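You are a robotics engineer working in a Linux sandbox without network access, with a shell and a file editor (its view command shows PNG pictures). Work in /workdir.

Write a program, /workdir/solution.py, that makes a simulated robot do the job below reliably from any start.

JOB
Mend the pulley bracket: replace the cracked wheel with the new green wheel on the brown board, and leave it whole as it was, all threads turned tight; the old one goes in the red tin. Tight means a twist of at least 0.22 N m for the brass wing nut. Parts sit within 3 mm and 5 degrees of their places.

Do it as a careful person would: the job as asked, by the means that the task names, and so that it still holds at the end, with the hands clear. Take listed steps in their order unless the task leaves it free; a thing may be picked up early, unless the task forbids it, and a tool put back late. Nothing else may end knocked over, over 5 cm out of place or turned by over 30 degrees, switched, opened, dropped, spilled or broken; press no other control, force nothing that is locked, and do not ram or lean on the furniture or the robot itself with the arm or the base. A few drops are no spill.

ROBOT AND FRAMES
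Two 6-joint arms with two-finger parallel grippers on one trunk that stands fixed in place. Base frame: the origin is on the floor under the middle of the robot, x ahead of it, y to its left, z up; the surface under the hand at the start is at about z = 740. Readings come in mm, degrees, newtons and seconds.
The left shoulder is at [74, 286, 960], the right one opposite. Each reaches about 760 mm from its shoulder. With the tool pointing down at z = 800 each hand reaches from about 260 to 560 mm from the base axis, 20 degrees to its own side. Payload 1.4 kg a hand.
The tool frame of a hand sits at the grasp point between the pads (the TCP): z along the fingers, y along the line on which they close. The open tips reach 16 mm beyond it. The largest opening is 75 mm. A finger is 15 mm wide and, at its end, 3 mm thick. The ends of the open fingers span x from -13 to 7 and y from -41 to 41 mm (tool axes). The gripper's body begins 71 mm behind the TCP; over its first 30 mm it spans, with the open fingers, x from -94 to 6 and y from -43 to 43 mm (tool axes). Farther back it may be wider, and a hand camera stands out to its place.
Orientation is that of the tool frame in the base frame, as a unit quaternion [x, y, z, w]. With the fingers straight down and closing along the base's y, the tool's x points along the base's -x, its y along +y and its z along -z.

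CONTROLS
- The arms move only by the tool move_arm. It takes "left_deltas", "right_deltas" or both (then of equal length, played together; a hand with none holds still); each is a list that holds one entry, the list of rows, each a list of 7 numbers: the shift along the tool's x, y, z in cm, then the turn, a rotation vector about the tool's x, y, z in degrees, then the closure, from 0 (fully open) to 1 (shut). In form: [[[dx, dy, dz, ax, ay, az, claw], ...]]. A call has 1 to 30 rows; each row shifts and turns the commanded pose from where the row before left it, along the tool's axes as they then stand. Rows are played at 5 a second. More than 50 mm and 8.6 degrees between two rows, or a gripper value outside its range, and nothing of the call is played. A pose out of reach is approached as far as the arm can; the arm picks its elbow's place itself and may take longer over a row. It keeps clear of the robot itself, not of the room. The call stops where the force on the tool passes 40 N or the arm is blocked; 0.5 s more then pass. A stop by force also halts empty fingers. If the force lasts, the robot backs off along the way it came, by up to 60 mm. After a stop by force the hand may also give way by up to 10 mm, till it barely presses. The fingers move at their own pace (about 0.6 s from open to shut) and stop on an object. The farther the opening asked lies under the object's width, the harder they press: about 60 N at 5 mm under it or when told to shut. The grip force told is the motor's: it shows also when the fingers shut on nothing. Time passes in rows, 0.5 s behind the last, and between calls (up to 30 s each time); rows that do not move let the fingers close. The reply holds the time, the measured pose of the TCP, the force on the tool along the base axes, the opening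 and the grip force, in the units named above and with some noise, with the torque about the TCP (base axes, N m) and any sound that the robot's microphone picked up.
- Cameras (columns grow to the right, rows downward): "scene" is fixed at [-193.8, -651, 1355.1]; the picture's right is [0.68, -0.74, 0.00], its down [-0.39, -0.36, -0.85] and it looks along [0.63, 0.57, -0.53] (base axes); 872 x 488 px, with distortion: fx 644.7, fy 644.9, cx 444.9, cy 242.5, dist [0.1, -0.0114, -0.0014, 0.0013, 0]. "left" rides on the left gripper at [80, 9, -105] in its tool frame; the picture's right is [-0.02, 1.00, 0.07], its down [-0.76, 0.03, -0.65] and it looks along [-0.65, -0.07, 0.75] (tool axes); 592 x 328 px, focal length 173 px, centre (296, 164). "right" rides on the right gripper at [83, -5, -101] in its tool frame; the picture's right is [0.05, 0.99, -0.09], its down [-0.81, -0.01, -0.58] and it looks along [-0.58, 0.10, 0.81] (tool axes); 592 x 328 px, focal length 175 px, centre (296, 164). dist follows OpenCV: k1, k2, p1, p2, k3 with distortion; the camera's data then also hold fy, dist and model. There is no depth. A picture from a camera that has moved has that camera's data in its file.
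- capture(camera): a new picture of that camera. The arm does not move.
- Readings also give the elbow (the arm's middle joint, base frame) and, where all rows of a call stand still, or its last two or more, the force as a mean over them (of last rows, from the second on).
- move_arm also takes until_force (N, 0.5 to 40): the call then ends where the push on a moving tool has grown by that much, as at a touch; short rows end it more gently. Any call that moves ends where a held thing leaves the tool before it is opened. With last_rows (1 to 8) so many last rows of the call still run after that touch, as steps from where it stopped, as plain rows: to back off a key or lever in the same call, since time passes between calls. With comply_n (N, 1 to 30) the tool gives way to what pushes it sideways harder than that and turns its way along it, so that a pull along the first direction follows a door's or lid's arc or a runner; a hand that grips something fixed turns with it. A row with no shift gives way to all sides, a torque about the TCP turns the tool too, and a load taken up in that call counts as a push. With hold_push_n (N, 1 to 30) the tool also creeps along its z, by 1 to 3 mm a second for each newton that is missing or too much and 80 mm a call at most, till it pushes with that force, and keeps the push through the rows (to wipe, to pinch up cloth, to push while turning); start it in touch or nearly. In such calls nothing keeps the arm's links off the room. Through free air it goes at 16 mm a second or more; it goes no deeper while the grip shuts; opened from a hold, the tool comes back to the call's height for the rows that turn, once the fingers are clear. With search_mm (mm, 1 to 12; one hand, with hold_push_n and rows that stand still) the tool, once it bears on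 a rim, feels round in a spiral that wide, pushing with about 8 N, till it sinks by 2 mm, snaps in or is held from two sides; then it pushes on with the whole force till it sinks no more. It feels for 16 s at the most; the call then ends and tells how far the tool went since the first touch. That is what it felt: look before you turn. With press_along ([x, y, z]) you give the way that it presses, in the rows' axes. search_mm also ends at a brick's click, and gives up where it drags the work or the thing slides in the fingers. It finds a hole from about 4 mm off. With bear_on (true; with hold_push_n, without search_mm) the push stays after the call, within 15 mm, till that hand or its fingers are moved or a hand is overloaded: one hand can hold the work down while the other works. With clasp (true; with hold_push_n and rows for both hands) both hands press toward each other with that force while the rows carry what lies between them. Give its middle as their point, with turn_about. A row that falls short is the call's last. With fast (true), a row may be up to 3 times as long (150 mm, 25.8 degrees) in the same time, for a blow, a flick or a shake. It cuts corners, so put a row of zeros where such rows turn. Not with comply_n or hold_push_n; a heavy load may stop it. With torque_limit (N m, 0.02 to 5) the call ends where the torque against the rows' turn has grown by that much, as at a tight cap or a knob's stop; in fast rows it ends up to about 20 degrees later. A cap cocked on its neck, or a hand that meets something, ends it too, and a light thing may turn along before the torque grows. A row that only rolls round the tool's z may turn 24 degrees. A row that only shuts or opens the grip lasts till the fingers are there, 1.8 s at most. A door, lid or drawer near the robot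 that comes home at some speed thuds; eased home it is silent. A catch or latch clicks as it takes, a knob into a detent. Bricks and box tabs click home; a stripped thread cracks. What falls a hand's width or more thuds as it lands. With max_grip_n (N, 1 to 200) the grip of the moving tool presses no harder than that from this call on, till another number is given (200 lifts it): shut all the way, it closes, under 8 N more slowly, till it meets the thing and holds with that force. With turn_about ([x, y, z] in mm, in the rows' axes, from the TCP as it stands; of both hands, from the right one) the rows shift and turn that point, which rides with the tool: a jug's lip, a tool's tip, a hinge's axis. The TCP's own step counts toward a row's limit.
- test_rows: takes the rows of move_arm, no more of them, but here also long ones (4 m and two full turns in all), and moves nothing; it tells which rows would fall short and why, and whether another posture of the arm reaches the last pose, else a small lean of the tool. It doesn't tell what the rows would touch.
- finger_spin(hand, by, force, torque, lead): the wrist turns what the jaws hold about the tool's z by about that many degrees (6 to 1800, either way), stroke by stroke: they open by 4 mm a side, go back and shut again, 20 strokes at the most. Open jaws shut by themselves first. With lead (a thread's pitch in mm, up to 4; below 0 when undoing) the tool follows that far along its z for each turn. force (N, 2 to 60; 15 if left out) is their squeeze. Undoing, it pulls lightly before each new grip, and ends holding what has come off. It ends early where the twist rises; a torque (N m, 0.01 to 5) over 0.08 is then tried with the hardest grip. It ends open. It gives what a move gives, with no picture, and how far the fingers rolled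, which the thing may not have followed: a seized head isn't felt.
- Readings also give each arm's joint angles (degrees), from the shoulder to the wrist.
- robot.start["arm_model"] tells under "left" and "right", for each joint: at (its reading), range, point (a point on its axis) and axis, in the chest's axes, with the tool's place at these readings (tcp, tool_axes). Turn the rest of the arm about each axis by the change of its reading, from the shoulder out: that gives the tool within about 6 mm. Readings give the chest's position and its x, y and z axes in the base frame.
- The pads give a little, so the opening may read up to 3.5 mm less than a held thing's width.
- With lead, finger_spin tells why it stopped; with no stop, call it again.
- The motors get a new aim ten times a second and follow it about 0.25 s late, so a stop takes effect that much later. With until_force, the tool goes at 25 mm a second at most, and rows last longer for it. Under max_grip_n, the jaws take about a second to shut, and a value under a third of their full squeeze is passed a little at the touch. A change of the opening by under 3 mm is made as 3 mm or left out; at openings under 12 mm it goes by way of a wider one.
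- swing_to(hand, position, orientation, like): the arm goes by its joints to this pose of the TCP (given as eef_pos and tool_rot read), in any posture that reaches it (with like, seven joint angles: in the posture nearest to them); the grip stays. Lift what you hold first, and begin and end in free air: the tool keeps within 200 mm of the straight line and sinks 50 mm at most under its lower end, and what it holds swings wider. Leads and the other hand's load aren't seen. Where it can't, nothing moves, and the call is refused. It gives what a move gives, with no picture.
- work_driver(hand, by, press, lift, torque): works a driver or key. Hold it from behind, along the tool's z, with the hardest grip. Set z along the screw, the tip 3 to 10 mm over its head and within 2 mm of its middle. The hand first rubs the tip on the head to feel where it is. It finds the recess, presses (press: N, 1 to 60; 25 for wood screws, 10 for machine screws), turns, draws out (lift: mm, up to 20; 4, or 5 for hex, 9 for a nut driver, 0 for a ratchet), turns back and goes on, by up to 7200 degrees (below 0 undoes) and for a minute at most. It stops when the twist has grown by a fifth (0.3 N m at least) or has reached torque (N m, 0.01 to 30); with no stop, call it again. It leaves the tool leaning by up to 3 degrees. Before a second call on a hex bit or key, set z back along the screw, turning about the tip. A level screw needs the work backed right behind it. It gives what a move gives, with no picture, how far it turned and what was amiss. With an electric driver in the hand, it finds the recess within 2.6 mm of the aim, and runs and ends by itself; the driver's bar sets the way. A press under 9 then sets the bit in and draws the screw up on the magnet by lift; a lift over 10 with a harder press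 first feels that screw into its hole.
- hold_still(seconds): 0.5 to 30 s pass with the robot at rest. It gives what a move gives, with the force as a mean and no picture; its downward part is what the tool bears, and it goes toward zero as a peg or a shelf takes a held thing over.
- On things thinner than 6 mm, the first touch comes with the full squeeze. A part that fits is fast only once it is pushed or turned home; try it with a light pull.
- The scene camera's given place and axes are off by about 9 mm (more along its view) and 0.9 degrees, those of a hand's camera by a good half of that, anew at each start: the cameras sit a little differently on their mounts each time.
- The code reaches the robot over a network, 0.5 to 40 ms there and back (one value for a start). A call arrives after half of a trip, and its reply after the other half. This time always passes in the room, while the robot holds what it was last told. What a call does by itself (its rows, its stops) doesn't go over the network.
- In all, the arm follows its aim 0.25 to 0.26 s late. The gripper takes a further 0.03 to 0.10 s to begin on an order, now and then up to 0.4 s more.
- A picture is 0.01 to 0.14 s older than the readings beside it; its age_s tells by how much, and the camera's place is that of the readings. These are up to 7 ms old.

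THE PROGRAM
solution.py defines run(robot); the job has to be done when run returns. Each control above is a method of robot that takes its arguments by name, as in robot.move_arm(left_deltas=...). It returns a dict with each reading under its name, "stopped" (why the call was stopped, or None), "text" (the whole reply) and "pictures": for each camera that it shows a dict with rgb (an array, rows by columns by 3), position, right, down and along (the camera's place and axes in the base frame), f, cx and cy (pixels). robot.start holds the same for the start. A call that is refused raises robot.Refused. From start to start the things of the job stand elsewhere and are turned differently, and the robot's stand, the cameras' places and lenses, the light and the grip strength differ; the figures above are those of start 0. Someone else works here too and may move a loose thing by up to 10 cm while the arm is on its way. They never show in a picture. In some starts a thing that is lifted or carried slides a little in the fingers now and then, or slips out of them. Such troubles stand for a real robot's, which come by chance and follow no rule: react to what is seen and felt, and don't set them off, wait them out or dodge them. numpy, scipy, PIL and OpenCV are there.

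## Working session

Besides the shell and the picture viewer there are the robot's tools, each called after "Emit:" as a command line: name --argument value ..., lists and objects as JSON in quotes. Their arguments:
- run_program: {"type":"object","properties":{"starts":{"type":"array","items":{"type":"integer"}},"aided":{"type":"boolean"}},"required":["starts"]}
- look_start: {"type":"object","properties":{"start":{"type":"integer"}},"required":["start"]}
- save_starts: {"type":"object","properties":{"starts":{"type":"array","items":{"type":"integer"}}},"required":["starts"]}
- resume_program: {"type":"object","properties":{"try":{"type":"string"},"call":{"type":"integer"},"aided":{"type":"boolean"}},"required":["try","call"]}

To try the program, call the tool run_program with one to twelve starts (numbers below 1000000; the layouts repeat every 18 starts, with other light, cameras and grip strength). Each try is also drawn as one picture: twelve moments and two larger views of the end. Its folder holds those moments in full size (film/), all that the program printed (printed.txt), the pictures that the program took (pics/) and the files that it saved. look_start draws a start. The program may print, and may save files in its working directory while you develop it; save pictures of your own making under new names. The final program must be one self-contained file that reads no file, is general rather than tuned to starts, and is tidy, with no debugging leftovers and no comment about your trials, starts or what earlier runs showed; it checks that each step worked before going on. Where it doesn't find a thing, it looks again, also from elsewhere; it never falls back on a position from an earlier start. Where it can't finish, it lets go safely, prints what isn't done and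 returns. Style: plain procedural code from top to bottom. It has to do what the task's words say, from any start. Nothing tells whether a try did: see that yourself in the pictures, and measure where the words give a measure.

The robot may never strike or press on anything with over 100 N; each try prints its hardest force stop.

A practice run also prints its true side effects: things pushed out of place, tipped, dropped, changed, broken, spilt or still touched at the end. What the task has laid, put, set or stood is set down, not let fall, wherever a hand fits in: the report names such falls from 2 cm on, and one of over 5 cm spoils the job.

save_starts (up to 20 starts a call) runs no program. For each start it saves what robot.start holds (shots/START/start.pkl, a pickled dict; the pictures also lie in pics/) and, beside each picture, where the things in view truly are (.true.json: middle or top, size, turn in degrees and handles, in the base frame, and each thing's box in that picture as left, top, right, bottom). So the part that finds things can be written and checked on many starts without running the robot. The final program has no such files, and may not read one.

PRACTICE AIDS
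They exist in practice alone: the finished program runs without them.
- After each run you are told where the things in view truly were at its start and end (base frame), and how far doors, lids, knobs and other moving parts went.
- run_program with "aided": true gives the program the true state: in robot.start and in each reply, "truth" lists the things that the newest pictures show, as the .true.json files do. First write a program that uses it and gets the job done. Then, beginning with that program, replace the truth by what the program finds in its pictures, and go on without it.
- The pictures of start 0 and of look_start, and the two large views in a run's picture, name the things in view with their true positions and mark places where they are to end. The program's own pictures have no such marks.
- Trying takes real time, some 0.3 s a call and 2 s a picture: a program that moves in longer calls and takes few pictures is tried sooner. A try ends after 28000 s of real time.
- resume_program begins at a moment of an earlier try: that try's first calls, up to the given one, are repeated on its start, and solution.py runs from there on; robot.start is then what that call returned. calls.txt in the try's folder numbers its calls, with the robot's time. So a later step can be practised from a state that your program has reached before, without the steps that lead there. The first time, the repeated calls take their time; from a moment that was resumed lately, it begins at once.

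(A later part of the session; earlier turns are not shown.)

```bash
cd /workdir && cat dev/src/a_head* dev/src/b_arm*
```

```text
"""Replace the cracked wheel of the pulley bracket.

The work is planned in the board frame: its origin lies on the board under the
middle of the bracket, x points away from the robot, y along the bracket to its
wall plate, z up. Lengths are in mm, angles in degrees, poses are 4x4 matrices.
A hand's pose is that of its pinch point, just behind the fingertips.
"""
import cv2
import numpy as np
from scipy.optimize import least_squares
from scipy.spatial import ConvexHull, cKDTree
from scipy.spatial.transform import Rotation

HANDS = ("left", "right")
SIDE = {"left": 1, "right": -1}
OTHER = {"left": "right", "right": "left"}

# The arm: places of its first joints, link lengths and joint ranges.
ARM_BASE = np.array([60.0, 300.0, 960.0])
SHOULDER, UPPER_ARM, FOREARM, WRIST, FOREARM_BEND = 20.0, 264.0, 252.2, 73.8, 13.77
WRIST_TO_TCP = np.array([44.0, 0.0, 166.5])
JOINT_LOW = np.array([-145.0, -88.0, 30.0, -88.0, -88.0, -118.0])
JOINT_HIGH = np.array([145.0, 118.0, 175.0, 88.0, 88.0, 118.0])
JOINT_STIFFNESS = np.array([450.0, 450.0, 450.0, 12.0, 12.0, 12.0])
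PINCH = np.array([1.0, 0.0, 11.0])
FULL_OPENING = 75.0
# Outline of a finger as its camera sees it: tool x, thickness, tool z.
FINGER = np.array([[-39.1, 0, -33.6], [-16.4, 0, 1.8], [-3.8, 0, 16], [6.7, 0, 16],
                   [7.5, 2.5, 16], [7.3, 5.2, 2.1], [7.5, 7.4, -11.3], [7.5, 15.3, -30.2],
                   [7.5, 21.7, -45.6]])

# The bracket: places of its axles and studs, and heights of the parts' undersides.
AXLES = (-99.0, -33.0, 33.0, 99.0)
STUD_Y, STUD_TOP, AXLE_TOP = 155.0, 63.5, 30.0
WHEEL_SEAT, BAR_SEAT, NUT_SEAT, THREAD_TOP, CAP_SEAT = 6.0, 23.5, 31.5, 39.0, 55.5
PITCH = 1.25
BOARD_X, BOARD_Y, TABLE = (-150.0, 70.0), (-450.0, 450.0), -8.0

# For each kind of part: height of the pinch over its underside, width there, jaw opening.
GRASPS = {"cap": (11.0, 15.0, 32.0), "nut": (10.0, 15.6, 26.0),
          "bar": (9.0, 22.0, 36.0), "wheel": (11.5, 52.0, 61.0)}
BAR_GRASP_Y = 131.0
RESTING_PLACES = {"cap": (-120, 195), "nut": (-120, 135), "bar": (-66, 0), "wheel": (-116, 55)}
LEANS = [(lean, 0) for lean in range(15, 39)]
BAR_LEANS = LEANS[:15] + [(30, slant) for slant in range(13)]
TIP = 9.0
CLEAR = 95.0
TIGHT = 0.45
FORK_GAP, FORK_UP, SWING = 24.0, 74.0, 100.0
HUB_FLAT = -22.5
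PLAY = {1: 46.0, -1: 52.0}

state = {}
arms = {}
parts = {}


class Failed(Exception):
    """A step of the job did not work."""


# ---------------------------------------------------------------- geometry

def frame(rotation=np.eye(3), place=(0, 0, 0)):
    pose = np.eye(4)
    pose[:3, :3], pose[:3, 3] = rotation, place
    return pose


def shift(x=0.0, y=0.0, z=0.0):
    return frame(place=(x, y, z))


def turn(axes, degrees):
    return Rotation.from_euler(axes, degrees, degrees=True).as_matrix()


def upright(x, y, z, yaw=0.0):
    return frame(turn("z", yaw), (x, y, z))


def inverse(pose):
    return frame(pose[:3, :3].T, -pose[:3, :3].T @ pose[:3, 3])


def apply(pose, points):
    return np.asarray(points, float) @ pose[:3, :3].T + pose[:3, 3]


def turn_vector(rotation):
    return Rotation.from_matrix(rotation).as_rotvec(degrees=True)


def turn_by(vector):
    return Rotation.from_rotvec(vector, degrees=True).as_matrix()


def difference(pose, other):
    """Shift and turn, in the outer frame, that lead from other to pose."""
    return np.r_[pose[:3, 3] - other[:3, 3], turn_vector(pose[:3, :3] @ other[:3, :3].T)]


def displaced(pose, change):
    return frame(turn_by(change[3:]) @ pose[:3, :3], pose[:3, 3] + change[:3])


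def heading(vector):
    return np.degrees(np.arctan2(vector[1], vector[0]))


def wrap(angle, period=360.0):
    return (angle + period / 2) % period - period / 2


def tilt(pose):
    return np.degrees(np.arccos(np.clip(pose[2, 2], -1, 1)))


def length(vector):
    return float(np.linalg.norm(vector))


def hand_pose(place, yaw, lean, slant=0.0):
    """Fingers down, their tips leaning towards the heading yaw and slanting away from the robot."""
    return frame(turn("YZY", [-slant, yaw, 180 - lean]), place)
# ---------------------------------------------------------------- arm model

def forward(hand, joints):
    """Pose of the pinch point in the base frame."""
    pitch = np.cumsum(joints[1:4])
    angles = np.radians(pitch - [0, FOREARM_BEND, 0])
    links = np.array([UPPER_ARM, FOREARM, WRIST])
    out, bearing = SHOULDER + links @ np.sin(angles), np.radians(joints[0])
    wrist = ARM_BASE * [1, SIDE[hand], 1] + [out * np.cos(bearing), out * np.sin(bearing),
                                             links @ np.cos(angles)]
    rotation = turn("ZYX", [joints[0], pitch[2], joints[4]]) @ turn("z", joints[5])
    return frame(rotation, wrist + rotation @ (WRIST_TO_TCP + PINCH))


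def joints_for(hand, pose):
    """Joint angles for a pose in the base frame; out of reach, the elbow comes out straight."""
    rotation = pose[:3, :3]
    wrist = pose[:3, 3] - rotation @ (WRIST_TO_TCP + PINCH) - ARM_BASE * [1, SIDE[hand], 1]
    bearing = heading(wrist)
    pitch, side, roll = Rotation.from_matrix(turn("z", -bearing) @ rotation).as_euler("YXZ", True)
    pitch %= 360
    out = np.hypot(*wrist[:2]) - SHOULDER - WRIST * np.sin(np.radians(pitch))
    up = wrist[2] - WRIST * np.cos(np.radians(pitch))
    cosine = (out ** 2 + up ** 2 - UPPER_ARM ** 2 - FOREARM ** 2) / (2 * UPPER_ARM * FOREARM)
    bend = np.arccos(np.clip(cosine, -1, 1))
    shoulder = heading([up, out]) - heading([UPPER_ARM + FOREARM * np.cos(bend),
                                             FOREARM * np.sin(bend)])
    elbow = np.degrees(bend) + FOREARM_BEND
    return np.array([bearing, shoulder, elbow, pitch - shoulder - elbow, side, roll])


def joint_errors(errors, joints):
    """What the true joint angles have over their readings: offsets and sag."""
    sag = errors[9] * (np.sin(np.radians(joints[1])) - 0.6)
    return np.r_[0, errors[4] + sag, errors[5:9]]


def to_board(hand, joints, errors):
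    return inverse(upright(*errors[:4])) @ forward(hand, joints + joint_errors(errors, joints))


def motor_joints(hand, pose):
    """The joint readings at which the hand truly has this pose in the board frame."""
    arm = arms[hand]
    joints = joints_for(hand, upright(*arm["errors"][:4]) @ displaced(pose, -arm["rest"]))
    return joints - joint_errors(arm["errors"], joints)


def where(hand):
    """True pose of the hand in the board frame."""
    arm = arms[hand]
    return displaced(to_board(hand, joints_for(hand, arm["read"]), arm["errors"]), arm["rest"])


def in_reach(hand, pose):
    joints = motor_joints(hand, pose)
    return np.all((joints > JOINT_LOW) & (joints < JOINT_HIGH))


def least_lean(hand, stations, leans=LEANS):
    """The first lean and slant with which the hand reaches each place and heading, or None."""
    for lean in leans:
        if all(in_reach(hand, hand_pose(place, yaw, *lean)) for place, yaw in stations):
            return lean
    return None


def bearing_to(hand, place):
    base = apply(inverse(upright(*arms[hand]["errors"][:4])), ARM_BASE * [1, SIDE[hand], 1])
    return heading(np.asarray(place)[:2] - base[:2])


def learn_pose(hand, seen):
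    """Refit the board's place and the arm's joint errors to all poses seen so far."""
    arm = arms[hand]
    joints = joints_for(hand, arm["read"])
    if all(np.abs(joints - old).max() > 4 for old, _ in arm["sightings"]):
        arm["sightings"].append((joints, seen))

        def misfit(errors):
            gaps = [difference(pose, to_board(hand, old, errors)) * [1, 1, 1, 4, 4, 4]
                    for old, pose in arm["sightings"][-30:]]
            prior = (errors[4:] - [0, 0, 0, 0, 0, 0.7]) / [0.4, 0.4, 4, 4, 4, 0.4]
            return np.concatenate(gaps + [prior])

        arm["errors"] = least_squares(misfit, arm["errors"], loss="soft_l1", max_nfev=25).x
    arm["rest"] = difference(seen, to_board(hand, joints, arm["errors"]))


# ---------------------------------------------------------------- motion

def take_readings(reply):
    state["snaps"] += "snap" in reply["text"]
    for hand in HANDS:
        tcp = frame(Rotation.from_quat(reply[hand + "_tool_rot"]).as_matrix(),
                    reply[hand + "_eef_pos"])
        arms[hand].update(read=tcp @ shift(*PINCH), opening=reply[hand + "_opening"],
                          force=np.array(reply[hand + "_wrist_force"]),
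                          torque=np.array(reply[hand + "_ft_torque"]))


def row_to(hand, aim):
    arm = arms[hand]
    step = shift(*PINCH) @ inverse(arm["aim"]) @ aim @ shift(*-PINCH)
    way, spin = step[:3, 3].round(1), turn_vector(step[:3, :3]).round(1)
    arm["aim"] = arm["aim"] @ shift(*-PINCH) @ frame(turn_by(spin), way) @ shift(*PINCH)
    return np.r_[way / 10, spin, 1 - arm["gap"] / FULL_OPENING].tolist()


def play(tracks, **options):
    """Send each hand's motors through its poses in the base frame. False if that was cut short."""
    for first in range(0, max(map(len, tracks.values())), 30):
        deltas = {hand + "_deltas": [[row_to(hand, aim) for aim in aims[first:first + 30]]]
                  for hand, aims in tracks.items()}
        fast = any(length(row[:3]) > 4.9 or length(row[3:6]) > 8.5
                   for rows, in deltas.values() for row in rows)
        reply = state["robot"].move_arm(**deltas, fast=fast, **options)
        take_readings(reply)
        if reply["stopped"] or "out of reach" in reply["text"]:
            for hand in tracks:
                arms[hand]["aim"] = arms[hand]["read"]
            return False
    return True


def between(start, end, share):
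    """A pose on the way from start to end; the hand swings round by its front."""
    yaws = [wrap(heading(pose[:, 1]) - 90) for pose in (start, end)]
    first, last = (turn("z", -yaw) @ pose[:3, :3] for yaw, pose in zip(yaws, (start, end)))
    leaning = turn_by(share * turn_vector(last @ first.T)) @ first
    return frame(turn("z", np.interp(share, (0, 1), yaws)) @ leaning,
                 (start + share * (end - start))[:3, 3])


def pace(start, end, speed):
    """How much of a move is done after each of its rows, easing in and out."""
    half = difference(between(start, end, 0.5), start)
    way, swing = 2 * length(half[:3]), 2 * length(half[3:])
    if way < 5 and swing < 3:
        return [1.0]
    cruise = 5 * max(way / speed, swing / np.clip(0.7 * speed, 35, 110))
    weights = np.r_[0.5, np.ones(int(np.ceil(max(cruise - 1.3, 0)))), 0.6, 0.2]
    return np.cumsum(weights) / weights.sum()


def glide(*stops, speed=160.0):
    """Go straight from stop to stop; each holds poses in the base frame, by hand."""
    tracks = {hand: [arms[hand]["aim"]] for hand in stops[0]}
    for stop in stops:
        shares = max((pace(tracks[hand][-1], stop[hand], speed) for hand in stop), key=len)
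        for hand in stop:
            tracks[hand] += [between(tracks[hand][-1], stop[hand], share) for share in shares]
    return play({hand: track[1:] for hand, track in tracks.items()})


def aim_for(hand, pose):
    return forward(hand, motor_joints(hand, pose))


def move(*stops, speed=160.0):
    """Go straight from stop to stop; each holds poses in the board frame, by hand."""
    return glide(*({hand: aim_for(hand, pose) for hand, pose in stop.items()} for stop in stops),
                 speed=speed)


def raised(poses, by):
    return {hand: shift(z=by) @ pose for hand, pose in poses.items()}


def at_least(poses, height):
    return {hand: shift(z=max(height - pose[2, 3], 0)) @ pose for hand, pose in poses.items()}


def travel(poses, height=CLEAR):
    """Go to the poses, over the top of all that stands on the board."""
    here = {hand: where(hand) for hand in poses}
    gaps = [difference(poses[hand], here[hand]) for hand in poses]
    stops = [poses]
    if any(length(gap[:2]) > 12 or length(gap[3:]) > 25 for gap in gaps):
        stops = [at_least(end, height) for end in (here, poses)
                 if any(pose[2, 3] < height - 3 for pose in end.values())] + stops
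    if not move(*stops):
        raise Failed("a move was cut short")


def settle(poses, within=0.6):
    """In free air, take out what the soft joints leave between the hands and their poses."""
    for _ in range(3):
        off = {hand: pose for hand, pose in poses.items()
               if length(difference(pose, where(hand)) * [1, 1, 0.5, 0.3, 0.3, 0.3]) > within}
        if not off:
            return
        for hand in off:
            arm = arms[hand]
            arm["aim"] = displaced(arm["aim"], 0.8 * difference(arm["read"], arm["aim"]))
        move(off, speed=40)


def set_fingers(hands, opening, squeeze=200.0):
    for hand in hands:
        arms[hand]["gap"] = opening
    play({hand: [arms[hand]["aim"]] * 2 for hand in hands}, max_grip_n=squeeze)


def push(poses, way, force, step=3.0):
    """Go up or down by way in short steps; each hand stops where it meets the force.

    Gives the poses last asked for, and the hands that met the force."""
    resting = {hand: arms[hand]["force"][2] for hand in poses}
    poses, met = dict(poses), []
    count = int(np.ceil(abs(way) / step))
    for _ in range(count):
        going = raised({hand: poses[hand] for hand in poses if hand not in met}, way / count)
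        poses.update(going)
        whole = move(going)
        met += [hand for hand in going
                if not whole or (resting[hand] - arms[hand]["force"][2]) * np.sign(way) > force]
        note("  push", *["%s %.1f>%.1f F%.1f" % (h[0], poses[h][2, 3], where(h)[2, 3], arms[h]["force"][2] - resting[h]) for h in going])  #DEV
        if len(met) == len(poses):
            break
    return poses, met


def go_home(*hands):
    travel({hand: hand_pose((-80, SIDE[hand] * 220, 110), 0, 15) for hand in hands})


def loaded_aim(hand, pose, force):
    """The aim at which the soft joints press straight down with this force at this pose."""
    joints = motor_joints(hand, pose)
    levers = np.array([forward(hand, joints + step)[2, 3] - forward(hand, joints)[2, 3]
                       for step in 0.01 * np.eye(6)]) / np.radians(0.01) / 1000
    return forward(hand, joints - np.degrees(force * levers / JOINT_STIFFNESS))
```

```bash
cd /workdir && cat dev/src/c_shapes* dev/src/d_vision*
```

```text
# ---------------------------------------------------------------- shapes

def solid(corners, outline=True):
    """A convex body: its faces' planes, and its edges in short pieces with their two faces."""
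    hull = ConvexHull(np.array(corners, float))
    ends, faces = [], []
    for index, neighbours in enumerate(hull.neighbors):
        for other in neighbours[neighbours > index]:
            pair = hull.equations[[index, other]]
            if outline and pair[0, :3] @ pair[1, :3] < 0.9999:
                a, b = hull.points[np.intersect1d(hull.simplices[index], hull.simplices[other])]
                stops = np.linspace(a, b, int(length(b - a) / 20) + 2)
                ends += zip(stops[:-1], stops[1:])
                faces += [pair] * (len(stops) - 1)
    return {"corners": hull.points[hull.vertices],
            "planes": np.unique(hull.equations.round(5), axis=0),
            "ends": np.reshape(ends, (-1, 2, 3)), "faces": np.reshape(faces, (-1, 2, 4))}


def block(xs, ys, zs):
    return solid([(x, y, z) for x in xs for y in ys for z in zs])


def turned(profile, y=0.0, outline=True):
    """A round body about an upright axis, from pairs of radius and height."""
    angles = np.linspace(0, 2 * np.pi, 36 if profile[0][0] > 10 else 20, endpoint=False)
    return solid([(r * np.cos(a), y + r * np.sin(a), z) for r, z in profile for a in angles],
                 outline)


def hole(radius, z, y=0.0):
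    return turned([(radius, z), (radius - 0.05, z + 0.01)], y)


def make_shapes():
    """Bodies of each kind of thing, about the middle of its underside."""
    bracket = [block((-149.9, 69.6), (-449.5, 449.5), (-7.5, 0)),
               block((-21.65, 21.65), (-194.5, 189.1), (0, 5.4)),
               block((-44.9, 44.9), (189.1, 195), (0, 69.7))]
    bracket += [turned([(4, 5.4), (4, AXLE_TOP)], y) for y in AXLES]
    for s in (-1, 1):
        bracket += [turned([(7.5, 5.4), (7.5, BAR_SEAT)], s * STUD_Y, outline=False),
                    turned([(4, BAR_SEAT), (4, STUD_TOP - 1), (3.2, STUD_TOP)], s * STUD_Y),
                    block((-13.8, 13.8), (s * 195.7, s * 204.4), (0, 5.7))]
        bracket += [block((t * 22.6, t * 31.4), (s * 141.2, s * 168.8), (0, 5.7)) for t in (-1, 1)]
    wing = [(7, 2.5), (12.6, 3.2), (20, 12.4), (18.2, 19.8), (12.2, 19.8), (7, 9.9)]
    nut = [turned([(7.8, 0), (7.8, 10)])]
    nut += [solid([(x, s * y, z) for y, z in wing for x in (-1.75, 1.75)]) for s in (-1, 1)]
    bar = [block((-11, 11), (-172, 172), (0, 7.85))]
    bar += [hole(4.85, 7.85, y) for y in AXLES + (-STUD_Y, STUD_Y)]
    angles = np.radians(np.r_[0:360:30, 89.9:360:90] + 0.05)
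    ways = np.c_[np.cos(angles), np.sin(angles)]
    tin = [solid([(*corner, z) for radius, z in ((5, 0), (8, 29.5))
                  for corner in np.sign(ways) * [47, 37] + radius * ways])]
    return {"bracket": bracket, "nut": nut, "bar": bar, "tin": tin,
            "wheel": [turned([(25.9, 0), (25.9, 15.8)]), hole(4.6, 15.8)],
            "cap": [turned([(7.45, 0), (7.45, 14.5), (5, 17)])]}


SHAPES = make_shapes()


# ---------------------------------------------------------------- fitting shapes to pictures

def camera_pose(picture):
    axes = np.array([picture["right"], picture["down"], picture["along"]], float).T
    return frame(Rotation.from_matrix(axes).as_matrix(), picture["position"])


def make_view(picture):
    """A picture ready for use; 'pose' is its camera's pose, 'hidden' marks what the hands cover."""
    rgb = np.asarray(picture["rgb"], np.float32)
    return {"rgb": rgb, "light": (rgb / 255) ** 2.2, "f": picture["f"],
            "centre": np.array([picture["cx"], picture["cy"]]) - 0.5,
            "pose": camera_pose(picture), "hidden": np.zeros(rgb.shape[:2], np.uint8)}


def project(view, points):
    """Pixels of points that are given in the camera's frame."""
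    return view["f"] * points[..., :2] / np.maximum(points[..., 2:], 1.0) + view["centre"]


def pixels_of(view, points):
    return project(view, apply(inverse(view["pose"]), points))


def on_level(view, pixels, height):
    """Where the rays through these pixels meet a level plane."""
    rays = np.c_[(np.reshape(pixels, (-1, 2)) - view["centre"]) / view["f"],
                 np.ones(np.size(pixels) // 2)] @ view["pose"][:3, :3].T
    eye = view["pose"][:3, 3]
    return eye + rays * (height - eye[2]) / np.minimum(rays[:, 2:], -1e-3)


def sample(image, pixels, method=cv2.INTER_LINEAR):
    pixels = pixels.astype(np.float32)
    return cv2.remap(image, pixels[..., 0], pixels[..., 1], method)


def in_sight(view, pixels):
    rows, columns = view["hidden"].shape
    inside = np.all((pixels > 5) & (pixels < [columns - 6, rows - 6]), axis=1)
    x, y = pixels[inside].round().astype(int).T
    inside[inside] = view["hidden"][y, x] == 0
    return inside


def silhouette(view, hulls, grow=0):
    """Mask of convex point sets that are given in the camera's frame."""
    mask = np.zeros_like(view["hidden"])
    for points in hulls:
        if points[:, 2].max() > 10:
            cv2.fillConvexPoly(mask, cv2.convexHull(project(view, points).round().astype(np.int32)), 1)
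    return cv2.dilate(mask, np.ones((2 * grow + 1, 2 * grow + 1), np.uint8))


def gripper_hulls(opening):
    """Convex point sets that cover a gripper, about its pinch point."""
    tip = np.vstack([FINGER[1:7], [-25, 0, -11.3]])
    root = np.array([FINGER[6], FINGER[1], [8, 36, -66], [8, 0, -72], [-66, 0, -72], [-66, 28, -72]])
    hulls = [(half + [0, opening / 2, 0]) * [1, s, 1] for half in (tip, root) for s in (-1, 1)]
    hulls.append(np.array([(x, y, z) for x in (8, -94) for y in (-50, 50) for z in (-64, -110)]))
    return [hull - PINCH for hull in hulls]


def covered(body, eye, points):
    """Which of the points the body hides from the eye."""
    normals, offsets = body["planes"][:, :3], body["planes"][:, 3] + 0.2
    slope = (points - eye) @ normals.T
    crossing = -(normals @ eye + offsets) / np.where(np.abs(slope) < 1e-9, 1e-9, slope)
    enter = np.where(slope < 0, crossing, 0).max(axis=1)
    return enter < np.where(slope >= 0, crossing, 1).min(axis=1).clip(max=1)


def outline_points(view, things, screens=()):
    """Points about 2 px apart on the visible edges of things, with directions and weights.

    Things and screens are pairs of a kind and a pose in the camera's frame."""
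    pieces = []
    for kind, pose in things:
        eye = np.r_[inverse(pose)[:3, 3], 1]
        for body in SHAPES[kind]:
            front = body["faces"] @ eye > 0
            sharp = np.sum(body["faces"][:, 0, :3] * body["faces"][:, 1, :3], axis=1) < 0.5
            shown = (front[:, 0] != front[:, 1]) | (front[:, 0] & sharp)
            pieces.append(apply(pose, body["ends"][shown]))
    ends = np.vstack(pieces)
    ends = ends[ends[:, :, 2].min(axis=1) > 25]
    spans = np.linalg.norm(project(view, ends[:, 1]) - project(view, ends[:, 0]), axis=1)
    counts = np.ceil(spans / 2.2).clip(1, 60).astype(int)
    piece = np.repeat(np.arange(len(ends)), counts)
    along = (np.arange(len(piece)) - (np.cumsum(counts) - counts)[piece] + 0.5) / counts[piece]
    ways = (ends[:, 1] - ends[:, 0])[piece]
    points = ends[piece, 0] + along[:, None] * ways
    keep = np.nonzero(in_sight(view, project(view, points)) & (spans[piece] > 0.1))[0]
    for kind, pose in list(things) + list(screens):
        back = inverse(pose)
        for body in SHAPES[kind]:
            keep = keep[~covered(body, back[:3, 3], apply(back, points[keep]))]
    return points[keep], ways[keep], (spans / counts / 2.2)[piece][keep]


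def image_normals(view, points, ways):
    pixels = project(view, points)
    along = project(view, points + 1e-3 * ways) - pixels
    along /= np.linalg.norm(along, axis=1, keepdims=True) + 1e-12
    return pixels, along[:, ::-1] * [-1, 1]


def edges_across(view, pixels, normals, reach):
    """Offsets and strengths of the picture's edges along each normal."""
    steps = np.arange(-reach - 1, reach + 1.01, 0.5)
    lines = pixels[:, None] + steps[:, None] * normals[:, None]
    aside = (normals[:, ::-1] * [1, -1])[:, None]
    light = sum(sample(view["light"], lines + k * aside, cv2.INTER_CUBIC) for k in (-1, 0, 1)) / 3
    slope = np.linalg.norm(light[:, 2:] - light[:, :-2], axis=2)
    before, here, after = slope[:, :-2], slope[:, 1:-1], slope[:, 2:]
    contrast = 116 * here / (np.abs(light[:, 2:-2]).mean(axis=2) + 0.01) ** 0.55
    peak = (here >= before) & (here > after) & (contrast > 8)
    peak &= here > 0.3 * cv2.dilate(here, np.ones((1, 9), np.uint8))
    offsets = steps[2:-2] + 0.25 * (before - after) / np.minimum(before - 2 * here + after, -1e-9)
    return np.where(peak, offsets, 0), peak * contrast / (contrast + 25)


def crowded(pixels, normals):
    """Which outline points have another edge so near that the two blur together."""
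    a, b = cKDTree(pixels).query_pairs(2.8, output_type="ndarray").T
    gap = pixels[b] - pixels[a]
    across = np.abs(np.sum(gap * normals[a], axis=1))
    beside = (across > 0.6) & (np.sum(gap ** 2, axis=1) - across ** 2 < 1.5)
    return np.isin(np.arange(len(pixels)), np.r_[a[beside], b[beside]])


def fit_edges(view, things, pose, slack, screens=(), reaches=(6, 4, 2.5, 2)):
    """Move a rigid group of things till its outline lies on the picture's edges.

    The pose is the group's, in the camera's frame; slack tells how far it may be off along
    and about its own axes. Gives the new pose, the share of the outline that found an edge,
    and how many points that share amounts to."""
    stiffness = 0.5 / np.r_[slack[:3], np.radians(slack[3:])] ** 2
    moved = np.zeros(6)
    for reach in reaches:
        points, ways, weights = outline_points(view, [(k, pose @ p) for k, p in things], screens)
        if len(points) < 8:
            return pose, 0.0, 0.0
        pixels, normals = image_normals(view, points, ways)
        weights = weights * np.where(crowded(pixels, normals), 0.2, 1)
        offsets, strengths = edges_across(view, pixels, normals, reach)
        local, every = apply(inverse(pose), points), np.arange(len(points))
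        for _ in range(5):
            points = apply(pose, local)
            gaps = offsets - np.sum((project(view, points) - pixels) * normals, axis=1)[:, None]
            votes = strengths / (1 + (gaps / (0.6 * reach - 0.7)) ** 2) ** 2
            best = votes.argmax(axis=1)
            gap, weight = gaps[every, best], votes[every, best] * weights
            depth = points[:, 2:]
            pull = np.c_[normals, -np.sum(normals * points[:, :2] / depth, axis=1)]
            pull = (view["f"] / depth * pull) @ pose[:3, :3]
            slopes = np.c_[pull, np.cross(local, pull)]
            step = np.linalg.solve(slopes.T @ (slopes * weight[:, None]) + np.diag(stiffness),
                                   slopes.T @ (weight * gap) - stiffness * moved)
            moved += step
            pose = pose @ frame(turn_by(np.degrees(step[3:])), step[:3])
    found = weights @ ((np.abs(gap) < 0.8) & (weight > 0))
    return pose, found / weights.sum(), found


def merit(fit):
    return fit[1] ** 3 * fit[2]


def edge_maps(view):
    """How much edge there is around each pixel, for twelve directions."""
    if "edges" not in view:
        smooth = cv2.GaussianBlur(view["rgb"], (0, 0), 0.7)
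        dx, dy = cv2.Sobel(smooth, -1, 1, 0) / 8, cv2.Sobel(smooth, -1, 0, 1) / 8
        xx, yy, xy = np.sum(dx * dx, axis=2), np.sum(dy * dy, axis=2), np.sum(dx * dy, axis=2)
        angle, strength = 0.5 * np.arctan2(2 * xy, xx - yy), (xx + yy) / (xx + yy + 144)
        maps = [strength * np.cos(angle - k * np.pi / 12) ** 8 * (view["hidden"] == 0)
                for k in range(12)]
        view["edges"] = np.array([cv2.GaussianBlur(m, (0, 0), 1.5)
                                  - 0.7 * cv2.GaussianBlur(m, (0, 0), 6) for m in maps])
    return view["edges"]


def slide_search(view, things, pose, span):
    """The group's pose, slid by up to span pixels to where its outline meets most edges."""
    points, ways, weights = outline_points(view, [(k, pose @ p) for k, p in things])
    if len(points) < 8:
        return 0.0, pose
    maps = np.pad(edge_maps(view), ((0, 0), (span, span), (span, span)))
    pixels, normals = image_normals(view, points, ways)
    bins = np.round(heading(normals.T) / 15).astype(int) % 12
    score = sum(weight * maps[k, y:y + 2 * span + 1, x:x + 2 * span + 1]
                for k, (x, y), weight in zip(bins, pixels.round().astype(int), weights))
    y, x = np.array(np.unravel_index(score.argmax(), score.shape)) - span
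    scale = np.median(points[:, 2]) / view["f"]
    return score.max(), shift(x * scale, y * scale) @ pose


# ---------------------------------------------------------------- where the hands are

def finger_outline(opening):
    """Points on both fingers' outlines, about the pinch point, and the outlines' directions."""
    points, ways = [], []
    for s in (-1, 1):
        corners = (FINGER + [0, opening / 2, 0]) * [1, s, 1] - PINCH
        for a, b, count in zip(corners[:-1], corners[1:], (14, 5, 4, 2, 6, 6, 8, 8)):
            points += [a + (k + 0.5) / count * (b - a) for k in range(count)]
            ways += [s * (b - a)] * count
    return np.array(points), np.array(ways)


def calibrate_mount(hand, view):
    """Find how the camera sits on its gripper from the fingers' dark outlines."""
    arm = arms[hand]
    given = inverse(arm["read"]) @ view["pose"]
    points, ways = finger_outline(arm["opening"])
    _, normals = image_normals(view, apply(inverse(given), points), ways @ given[:3, :3])
    grey = cv2.GaussianBlur(np.log(view["rgb"].max(axis=2) + 20), (0, 0), 0.8)
    grid = np.mgrid[-13:13.1:1.0, -13:13.1:1.0, -21:21.1:2.0].reshape(3, -1).T
    pixels = project(view, apply(inverse(given), points) - grid[:, None])
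    contrast = sample(grey, pixels + 1.5 * normals) - sample(grey, pixels - 1.5 * normals)
    change = np.r_[grid[np.abs(contrast.clip(-0.5, 0.5).sum(axis=1)).argmax()], 0, 0, 0]

    def outline_at(change):
        return project(view, apply(inverse(given @ frame(turn_by(change[3:]), change[:3])), points))

    for reach in (3, 2):
        pixels = outline_at(change)
        offsets, strengths = edges_across(view, pixels, normals, reach)
        edge = pixels + normals * offsets[np.arange(len(points)), strengths.argmax(axis=1), None]
        weights = strengths.max(axis=1) * 3

        def misfit(change):
            gaps = np.sum((outline_at(change) - edge) * normals, axis=1)
            return np.r_[gaps * weights, change[3:] / 0.35]

        result = least_squares(misfit, change, loss="cauchy")
        change = result.x
    share = np.mean((np.abs(result.fun[:-3]) < 1) & (weights > 0))
    return given @ frame(turn_by(change[3:]), change[:3]), share


def holders(name):
    return [hand for hand in HANDS if arms[hand]["load"] == name]


def pose_of(name):
    hands = holders(name)
    return where(hands[0]) @ arms[hands[0]]["grip"] if hands else parts[name]["pose"]


def fixed_things():
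    """The bracket on its board and the parts that are known to sit on it."""
    return [("bracket", np.eye(4))] + [(part["kind"], part["pose"]) for part in parts.values()
                                       if part["at"] == "bracket"]


def hide_hands(view):
    """Mark what the grippers and their loads cover in a view."""
    hulls = []
    for hand in HANDS:
        if "errors" in arms[hand]:
            pose = inverse(view["pose"]) @ where(hand)
            hulls += [apply(pose, hull) for hull in gripper_hulls(arms[hand]["opening"])
                      if hand == view["hand"] or apply(pose, hull)[:, 2].min() > 10]
    view["hidden"] = silhouette(view, hulls, 2)


def locate_camera(view, guess, search=False):
    """Fit the bracket to a view. Gives the camera's pose and how well it fits."""
    things, start = fixed_things(), inverse(guess)
    screens = [(part["kind"], inverse(view["pose"]) @ pose_of(name))
               for name, part in parts.items() if part["at"] in ("hand", "board")]
    slack, reaches = (1, 1.5, 0.7, 0.2, 0.2, 0.2), (6, 4, 2.5, 2)
    if search:
        start = slide_search(view, things, start, 30)[1]
        slack, reaches = (60, 60, 60, 14, 14, 14), (12, 8, 5, 3, 2)
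    hand = where(view["hand"])
    pose, share, count = fit_edges(view, [(kind, inverse(hand) @ pose) for kind, pose in things],
                                   start @ hand, slack, screens, reaches)
    return hand @ inverse(pose), share, count


def search_camera(view, best, rounds):
    """Try to better a poor fit of the camera's pose by starting from poses around it."""
    chance = np.random.default_rng(0)
    for _ in range(rounds):
        if best[1] > 0.87:
            break
        jolt = frame(turn_by(chance.normal(0, 2.5, 3)), chance.normal(0, 14, 3))
        best = max(best, locate_camera(view, jolt @ best[0], search=True), key=merit)
    return best


def photograph(hand):
    view = make_view(state["robot"].capture(camera=hand)["pictures"][hand])
    view["hand"] = hand
    return view


def look(hand, learn=True):
    """Take a picture with a hand's camera and tell from it where the hand truly is."""
    arm, view = arms[hand], photograph(hand)
    view["pose"] = where(hand) @ arm["mount"]
    hide_hands(view)
    fit = locate_camera(view, view["pose"])
    if fit[1] < 0.8:
        fit = max(fit, locate_camera(view, view["pose"], search=True), key=merit)
    pose, share, count = search_camera(view, fit, 20 if len(arm["sightings"]) < 4 else 0)
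    view["sure"] = share > 0.55 and count > 60
    note("look", hand, "%.2f %d" % (share, count), difference(pose @ inverse(arm["mount"]), where(hand)), view=view, pose=pose)  #DEV
    if view["sure"]:
        view["pose"] = pose
        if learn:
            learn_pose(hand, pose @ inverse(arm["mount"]))
    return view


def green_mask(view):
    red, green, blue = np.moveaxis(cv2.GaussianBlur(view["rgb"], (0, 0), 0.8) + 4, 2, 0)
    return (green > 1.25 * red) & (green > 1.05 * blue) & (green > 35) & (view["hidden"] == 0)


def bracket_guesses(view, level):
    """Likely places of the bracket in the base frame, each with the axle that lacks green."""
    ground = np.mgrid[250:750:4, -500:500:4].transpose(1, 2, 0).astype(float)
    green = sample(green_mask(view).astype(np.float32),
                   pixels_of(view, np.dstack([ground, np.full(ground.shape[:2], level + 18)])))
    green = np.tanh(6 * cv2.GaussianBlur(green, (0, 0), 3))
    cells = np.dstack(np.meshgrid(np.arange(green.shape[1]), np.arange(green.shape[0])))
    guesses = {}
    for yaw in range(-36, 37, 2):
        along = turn("z", yaw)[1::-1, 1] / 4
        wheels = [sample(green, cells + y * along) for y in AXLES]
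        for odd in range(4):
            score = sum(wheels) - 2 * wheels[odd]
            if score.max() > guesses.get(odd, (0,))[0]:
                x, y = ground[np.unravel_index(score.argmax(), score.shape)]
                guesses[odd] = (score.max(), np.array([x, y, level, yaw]))
    return [guess for _, guess in sorted(guesses.values(), key=lambda g: -g[0])]


def find_bracket(hand):
    """Look over the table till the hand's camera has found its own fingers and the bracket."""
    arm, side = arms[hand], SIDE[hand]
    for x, y, z, yaw in ((380, 180, 940, 0), (400, 130, 960, -10), (350, 260, 920, -10)):
        glide({hand: hand_pose((x, side * y, z), side * yaw, 18)})
        view = photograph(hand)
        arm["mount"], fingers = calibrate_mount(hand, view)
        view["pose"] = arm["read"] @ arm["mount"]
        fits = []
        for guess in bracket_guesses(view, 748.0):
            arm["errors"] = np.r_[guess, np.zeros(6)]
            view["pose"] = where(hand) @ arm["mount"]
            hide_hands(view)
            fits.append(search_camera(view, locate_camera(view, view["pose"], search=True), 20))
            if fits[-1][1] > 0.87:
                break
        pose, share, count = max(fits, key=merit, default=(None, 0, 0))
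        note("find", hand, fingers, [(round(float(f[1]), 2), int(f[2])) for f in fits], view=view, pose=pose)  #DEV
        if fingers > 0.7 and share > 0.82 and count > 250:
            board = arm["read"] @ arm["mount"] @ inverse(pose)
            arm["errors"][:4] = [*board[:3, 3], heading(board[:, 0])]
            learn_pose(hand, pose @ inverse(arm["mount"]))
            view["pose"] = pose
            return view
    raise Failed("the bracket was not found")
```

```bash
cd /workdir && cat dev/src/e_parts* dev/src/f_handle*
```

```text
# ---------------------------------------------------------------- where the parts are

def floor_at(place, rim=0.0):
    """Height of the board, or beside it of the table."""
    on_board = (BOARD_X[0] - rim < place[0] < BOARD_X[1] + rim
                and BOARD_Y[0] - rim < place[1] < BOARD_Y[1] + rim)
    return 0.0 if on_board else TABLE


def things_beside(view, name):
    """The bracket and all other known parts, in the camera's frame."""
    back = inverse(view["pose"])
    return [("bracket", back)] + [(part["kind"], back @ pose_of(other))
                                  for other, part in parts.items()
                                  if other not in (name, "tin") and part["at"] != "lost"]


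def fit_part(view, name, pose, slack, about=None, reaches=(4, 2.5, 2)):
    """Fit one part to a view; the slack counts along and about the axes of 'about'."""
    about = pose if about is None else about
    inner = inverse(about) @ pose
    found, share, count = fit_edges(view, [(parts[name]["kind"], inner)],
                                    inverse(view["pose"]) @ about, np.array(slack, float),
                                    things_beside(view, name), reaches)
    return view["pose"] @ found @ inner, share, count


def lying_slack(pose, way):
    level = floor_at(pose[:3, 3], -8) == 0 and tilt(pose) < 2
    return (way, way, 0.05, 0.1, 0.1, 3 * way) if level else (way, way, 1, 3, 3, 3 * way)


def see(view, name):
    """Refit a part that lies loose. False if it is no longer there."""
    part = parts[name]
    pose, share, count = fit_part(view, name, part["pose"], lying_slack(part["pose"], 3))
    note("see", name, "%.2f %d" % (share, count), told(name, pose))  #DEV
    if not view["sure"] or share < (0.3 if part["kind"] == "cap" else 0.55) or count < 8:
        return False
    part["pose"] = pose
    return True


def colour_mask(view, colour):
    """Pixels of a colour, judged against the brown of the board."""
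    ground = np.mgrid[-140:-30:10, -440:440:10, 0:1].reshape(3, -1).T
    pixels = pixels_of(view, ground)
    shades = np.log(cv2.GaussianBlur(view["rgb"], (0, 0), 0.8) + 8)
    x, y = pixels[in_sight(view, pixels)].astype(int).T
    board = np.median(shades[y, x], axis=0) if len(x) > 20 else np.log([170, 120, 95])
    red, green, blue = np.moveaxis(shades - board, 2, 0)
    return {"green": green_mask(view),
            "red": (red - green > 0.35) & (green - blue < 0.25),
            "brass": (green - blue > 0.32) & (red - green > -0.15),
            "black": (red + 2.5 * (red - blue) < -1.2) & (red < -0.35) & (red - green > -0.4),
            "cream": (2 * green - red - blue > 0.18) & (np.abs(red - green + 0.2) < 0.17),
            "steel": (red - blue < -0.25) & (red > -0.2) & (green - blue < 0)}[colour]


def patches(view, name):
    """Rims of the largest patches that have the part's colour and belong to nothing known.

    With each comes a mask of the rim pixels beside which something may cover the part."""
    known = [apply(pose, body["corners"]) for kind, pose in things_beside(view, name)
             for body in SHAPES[kind][kind == "bracket":]]
    blocked = np.pad((view["hidden"] | silhouette(view, known, 1))[1:-1, 1:-1], 1, constant_values=1)
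    mask = (colour_mask(view, parts[name]["colour"]) & (blocked == 0)).astype(np.uint8)
    mask = cv2.morphologyEx(mask, cv2.MORPH_CLOSE, np.ones((3, 3), np.uint8))
    rims = cv2.findContours(mask, cv2.RETR_EXTERNAL, cv2.CHAIN_APPROX_NONE)[0]
    blocked = cv2.dilate(blocked, np.ones((5, 5), np.uint8))
    return [(rim[:, 0], blocked[rim[:, 0, 1], rim[:, 0, 0]] > 0)
            for rim in sorted(rims, key=cv2.contourArea)[-4:] if cv2.contourArea(rim) > 25]


def lying_pose(kind, x, y, yaw):
    """How a part lies at a place; a wheel may lean on the board's far edge."""
    over = x - BOARD_X[1]
    if kind == "wheel" and 0 < over < 22:
        slope = -TABLE / (26 + over)
        return frame(turn("y", np.degrees(np.arcsin(slope))), (x, y, -over * slope))
    return upright(x, y, floor_at((x, y)), yaw)


def fit_patch(view, kind, rim, cut, yaw):
    """The lying pose at which a part's shape spans the patch, and how many pixels it is off."""
    corners = np.vstack([body["corners"] for body in SHAPES[kind]])
    ways = np.array([turn("z", angle)[:2, 0] for angle in range(0, 360, 15)]).T
    spans, open_ended = (rim @ ways).max(axis=0), cut[(rim @ ways).argmax(axis=0)]

    def misfit(place):
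        over = (pixels_of(view, apply(lying_pose(kind, *place), corners)) @ ways).max(axis=0) - spans
        return np.where(open_ended & (over > 0), 0.1 * over, over)

    middle = on_level(view, rim.mean(axis=0), corners[:, 2].mean())[0]
    result = least_squares(misfit, [*middle[:2], yaw], loss="soft_l1", max_nfev=20)
    return lying_pose(kind, *result.x), np.abs(result.fun).mean()


def spot(view, name):
    """Find a loose part anywhere in a view."""
    part = parts[name]
    yaws = [0] if part["kind"] in ("wheel", "cap") else range(0, 180, 45)
    guesses = [fit_patch(view, part["kind"], rim, cut, yaw)
               for rim, cut in patches(view, name) for yaw in yaws]
    fits = [fit_part(view, name, pose, lying_slack(pose, 2)) for pose, off in guesses if off < 2.5]
    pose, share, count = max(fits, key=merit, default=(None, 0, 0))
    note("spot", name, np.round([g[1] for g in guesses], 1), "%.2f %d" % (share, count), told(name, pose) if fits else "")  #DEV
    if not view["sure"] or share < 0.6 or count < 12:
        return False
    part.update(at="board", pose=pose)
    return True


def search(name):
    """Look over the board for a part, first where it was last."""
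    part = parts[name]
    part["at"] = "lost"
    stations = [(hand, np.array([x, SIDE[hand] * y, 125.0])) for hand in HANDS
                for x in (-70, -150, 10) for y in (310, 190, 60)]
    stations.sort(key=lambda station: length(station[1] + [50, 0, 0] - part["pose"][:3, 3]))
    for hand, place in stations:
        pose = hand_pose(place, 0, 12)
        if in_reach(hand, pose) and arms[hand]["load"] != "bar":
            travel({hand: pose})
            if spot(look(hand), name):
                return
    raise Failed(f"the {name} was not found")


def see_load(view):
    """Correct the grip where the part in the fingers has slid."""
    arm = arms[view["hand"]]
    hand = view["pose"] @ inverse(arm["mount"])
    about = upright(*hand[:3, 3], heading(hand[:, 1]) - 90)
    kept = fit_part(view, arm["load"], hand @ arm["grip"], [0.01] * 6, about, reaches=(2,))
    slid = max((fit_part(view, arm["load"], shift(z=-sunk) @ hand @ arm["grip"],
                         (0.7, 0.5, 4, 1, 3, 2), about) for sunk in (0, 4, 8)), key=merit)
    note("load", arm["load"], "%.2f %d %.2f" % (kept[1], kept[2], slid[1]), difference(slid[0], kept[0]).round(1), told(arm["load"], kept[0]))  #DEV
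    if slid[1] > max(kept[1] + 0.3, 0.55):
        arm["grip"] = inverse(hand) @ slid[0]


def count_turn(nut, by):
    nut["pose"] = nut["pose"] @ upright(0, 0, PITCH * by / 360, by)
    nut["pose"][2, 3] = np.clip(nut["pose"][2, 3], NUT_SEAT, THREAD_TOP)


def see_nut(hand):
    """Check the counted turns of a nut against its picture. Gives the heading of its wings."""
    name, view = hand + " nut", look(hand, learn=False)
    fits = [fit_part(view, name, upright(0, SIDE[hand] * STUD_Y, z, yaw), (0.3, 0.3, 3, 0.5, 0.5, 15))
            for z in np.linspace(NUT_SEAT, THREAD_TOP, 3) for yaw in range(0, 180, 20)]
    pose, share, _ = max(fits, key=merit)
    note("nut", "%.2f" % share, told(name, pose), parts[name]["pose"][2, 3], heading(parts[name]["pose"][:, 0]))  #DEV
    if share < 0.5:
        raise Failed(f"the {name} is not seen on its stud")
    nut = parts[name]
    count_turn(nut, wrap(heading(pose[:, 0]) - heading(nut["pose"][:, 0]), 180))
    nut["pose"][2, 3] = np.clip(nut["pose"][2, 3], pose[2, 3] - 1.5, pose[2, 3] + 2.0)
    return heading(pose[:, 1])


# ---------------------------------------------------------------- taking and placing parts

def work_heading(hand, place):
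    return float(np.clip(bearing_to(hand, place), -45, 45))


def grasp_pose(hand, name, goal=None):
    """How the hand takes a part so that it can also bring it to the goal; None if it cannot."""
    kind, pose = parts[name]["kind"], parts[name]["pose"]
    inner = [0, SIDE[hand] * BAR_GRASP_Y * (kind == "bar"), GRASPS[kind][0]]
    place = apply(pose, inner)
    place[2] = max(place[2], floor_at(place, 15) + TIP)
    yaw = 0 if kind == "cap" and parts[name]["at"] == "bracket" else work_heading(hand, place)
    if kind in ("nut", "bar"):
        wanted = -90 * SIDE[hand] if kind == "bar" else yaw
        yaw = wanted + wrap(heading(pose[:, 1]) - wanted, 180)
    stations = [(np.r_[place[:2], CLEAR], yaw)]
    if goal is not None:
        there = yaw if kind == "bar" else work_heading(hand, goal) - HUB_FLAT * (kind == "nut")
        stations.append((np.r_[goal[0], goal[1] + inner[1], CLEAR], there))
    lean = least_lean(hand, stations, BAR_LEANS if kind == "bar" else LEANS)
    return None if lean is None else hand_pose(place, yaw, *lean)


def grasp_poses(hands, name, goal):
    poses = {hand: grasp_pose(hand, name, goal) for hand in hands}
    if any(pose is None for pose in poses.values()):
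        raise Failed(f"the {name} is out of reach")
    return poses


def reach_for(hands, name, goal):
    """Bring the open fingers round a part, looking on the way whether it is still there."""
    part = parts[name]
    for _ in range(5):
        if part["at"] == "lost":
            search(name)
        for hand in hands:
            arms[hand]["gap"] = GRASPS[part["kind"]][2]
        for height in (26, 0):
            travel(raised(grasp_poses(hands, name, goal), height))
            views = [look(hand) for hand in hands]
            if part["at"] != "bracket" and not all([see(view, name) for view in views]):
                part["at"] = "lost"
                move(at_least({hand: where(hand) for hand in hands}, CLEAR))
                break
            settle(raised(grasp_poses(hands, name, goal), height), 1.6 if height else 1.1)
        else:
            return grasp_poses(hands, name, goal)
    raise Failed(f"the {name} could not be reached")


def close_on(hands, name):
    """Grip the part between the fingers and note how it sits there."""
    part = parts[name]
    set_fingers(hands, 0, 40)
    if any(abs(arms[hand]["opening"] + 1 - GRASPS[part["kind"]][1]) > 3.5 for hand in hands):
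        raise Failed(f"the fingers missed the {name}")
    for hand in hands:
        view = look(hand, learn=False)
        seen = view["pose"] @ inverse(arms[hand]["mount"])
        about = frame(part["pose"][:3, :3], seen[:3, 3])
        pose, share, _ = fit_part(view, name, part["pose"], lying_slack(part["pose"], 2), about)
        arms[hand]["grip"] = inverse(seen) @ (pose if share > 0.55 else part["pose"])
        note("grip", name, arms[hand]["opening"], "%.2f" % share, told(name, pose), (pose[:3, 3] - seen[:3, 3]).round(1))  #DEV
    for hand in hands:
        arms[hand]["load"] = name
    part["at"] = "hand"


def let_go(name, pose, at):
    hands = holders(name)
    set_fingers(hands, GRASPS[parts[name]["kind"]][2])
    for hand in hands:
        arms[hand]["load"] = None
    parts[name].update(at=at, pose=pose)


def check_hold(name):
    width = GRASPS[parts[name]["kind"]][1]
    if any(arms[hand]["opening"] < width - 6 for hand in holders(name)):
        raise Failed(f"the {name} slipped out of the fingers")


def carrying_poses(name, place, yaw=None):
    """Poses of the hands at which the part that they hold stands upright at the place."""
    poses = {}
    for hand in holders(name):
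        loose = inverse(arms[hand]["grip"])
        wanted = work_heading(hand, place) if yaw is None else yaw
        spin = 0 if name == "bar" else wanted + 90 - heading(loose[:, 1])
        poses[hand] = upright(*place, spin) @ loose
    return poses


def carry(name, place, yaw=None):
    """Bring a held part over a place in free air, and true it up by eye."""
    travel(raised(carrying_poses(name, place, yaw), 10))
    for rise in (10, 0):
        check_hold(name)
        for hand in holders(name):
            see_load(look(hand))
        poses = carrying_poses(name, place, yaw)
        if rise:
            move(poses, speed=50)
        settle(poses, 0.5)
    return poses


def resting_place(name, hand):
    """Where on the board a part is kept while it is off the bracket."""
    x, y = RESTING_PLACES[parts[name]["kind"]]
    return x, SIDE[hand] * y, 0


def lay(name, place, yaw=None):
    """Set a held part down, feeling for the surface."""
    poses = carrying_poses(name, place, yaw)
    travel(raised(poses, 14))
    check_hold(name)
    for hand in poses:
        look(hand)
    note("lay", name, told(name, pose_of(name)))  #DEV
    move(raised(poses, 5), speed=50)
    poses, met = push(raised(poses, 5), -12, 3.5, step=2)
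    check_hold(name)
    if len(met) < len(poses):
        raise Failed(f"the {name} did not come to rest")
    rest = pose_of(name)
    move(raised(poses, 1))
    let_go(name, upright(*rest[:2, 3], place[2], heading(rest[:, 0])), "board")
    move(raised(poses, 35))
    if not any(see(look(hand), name) for hand in poses):
        parts[name]["at"] = "lost"
        raise Failed(f"the {name} is not seen where it was set down")


def thread_on(name, y, top, seat, yaw=None):
    """Lower a held part over the pin that ends at the height top, down to its seat."""
    aside = [(0, 0), (0, 0)] + [r * turn("z", a)[:2, 0] for r in (1.5, 3) for a in range(0, 360, 60)]
    for dx, dy in aside:
        start = carry(name, (dx, y + dy, top + 3), yaw)
        poses, _ = push(start, seat - top - 6, 7)
        check_hold(name)
        heights = [(where(hand) @ arms[hand]["grip"] @ shift(y=poses[hand][1, 3] - y))[2, 3]
                   for hand in poses]
        note("thread", name, dx, dy, np.round(heights, 1), told(name, pose_of(name)))  #DEV
        if max(heights) < seat + 2.5:
            return poses
        move(start, speed=50)
    raise Failed(f"the {name} would not go on")
```

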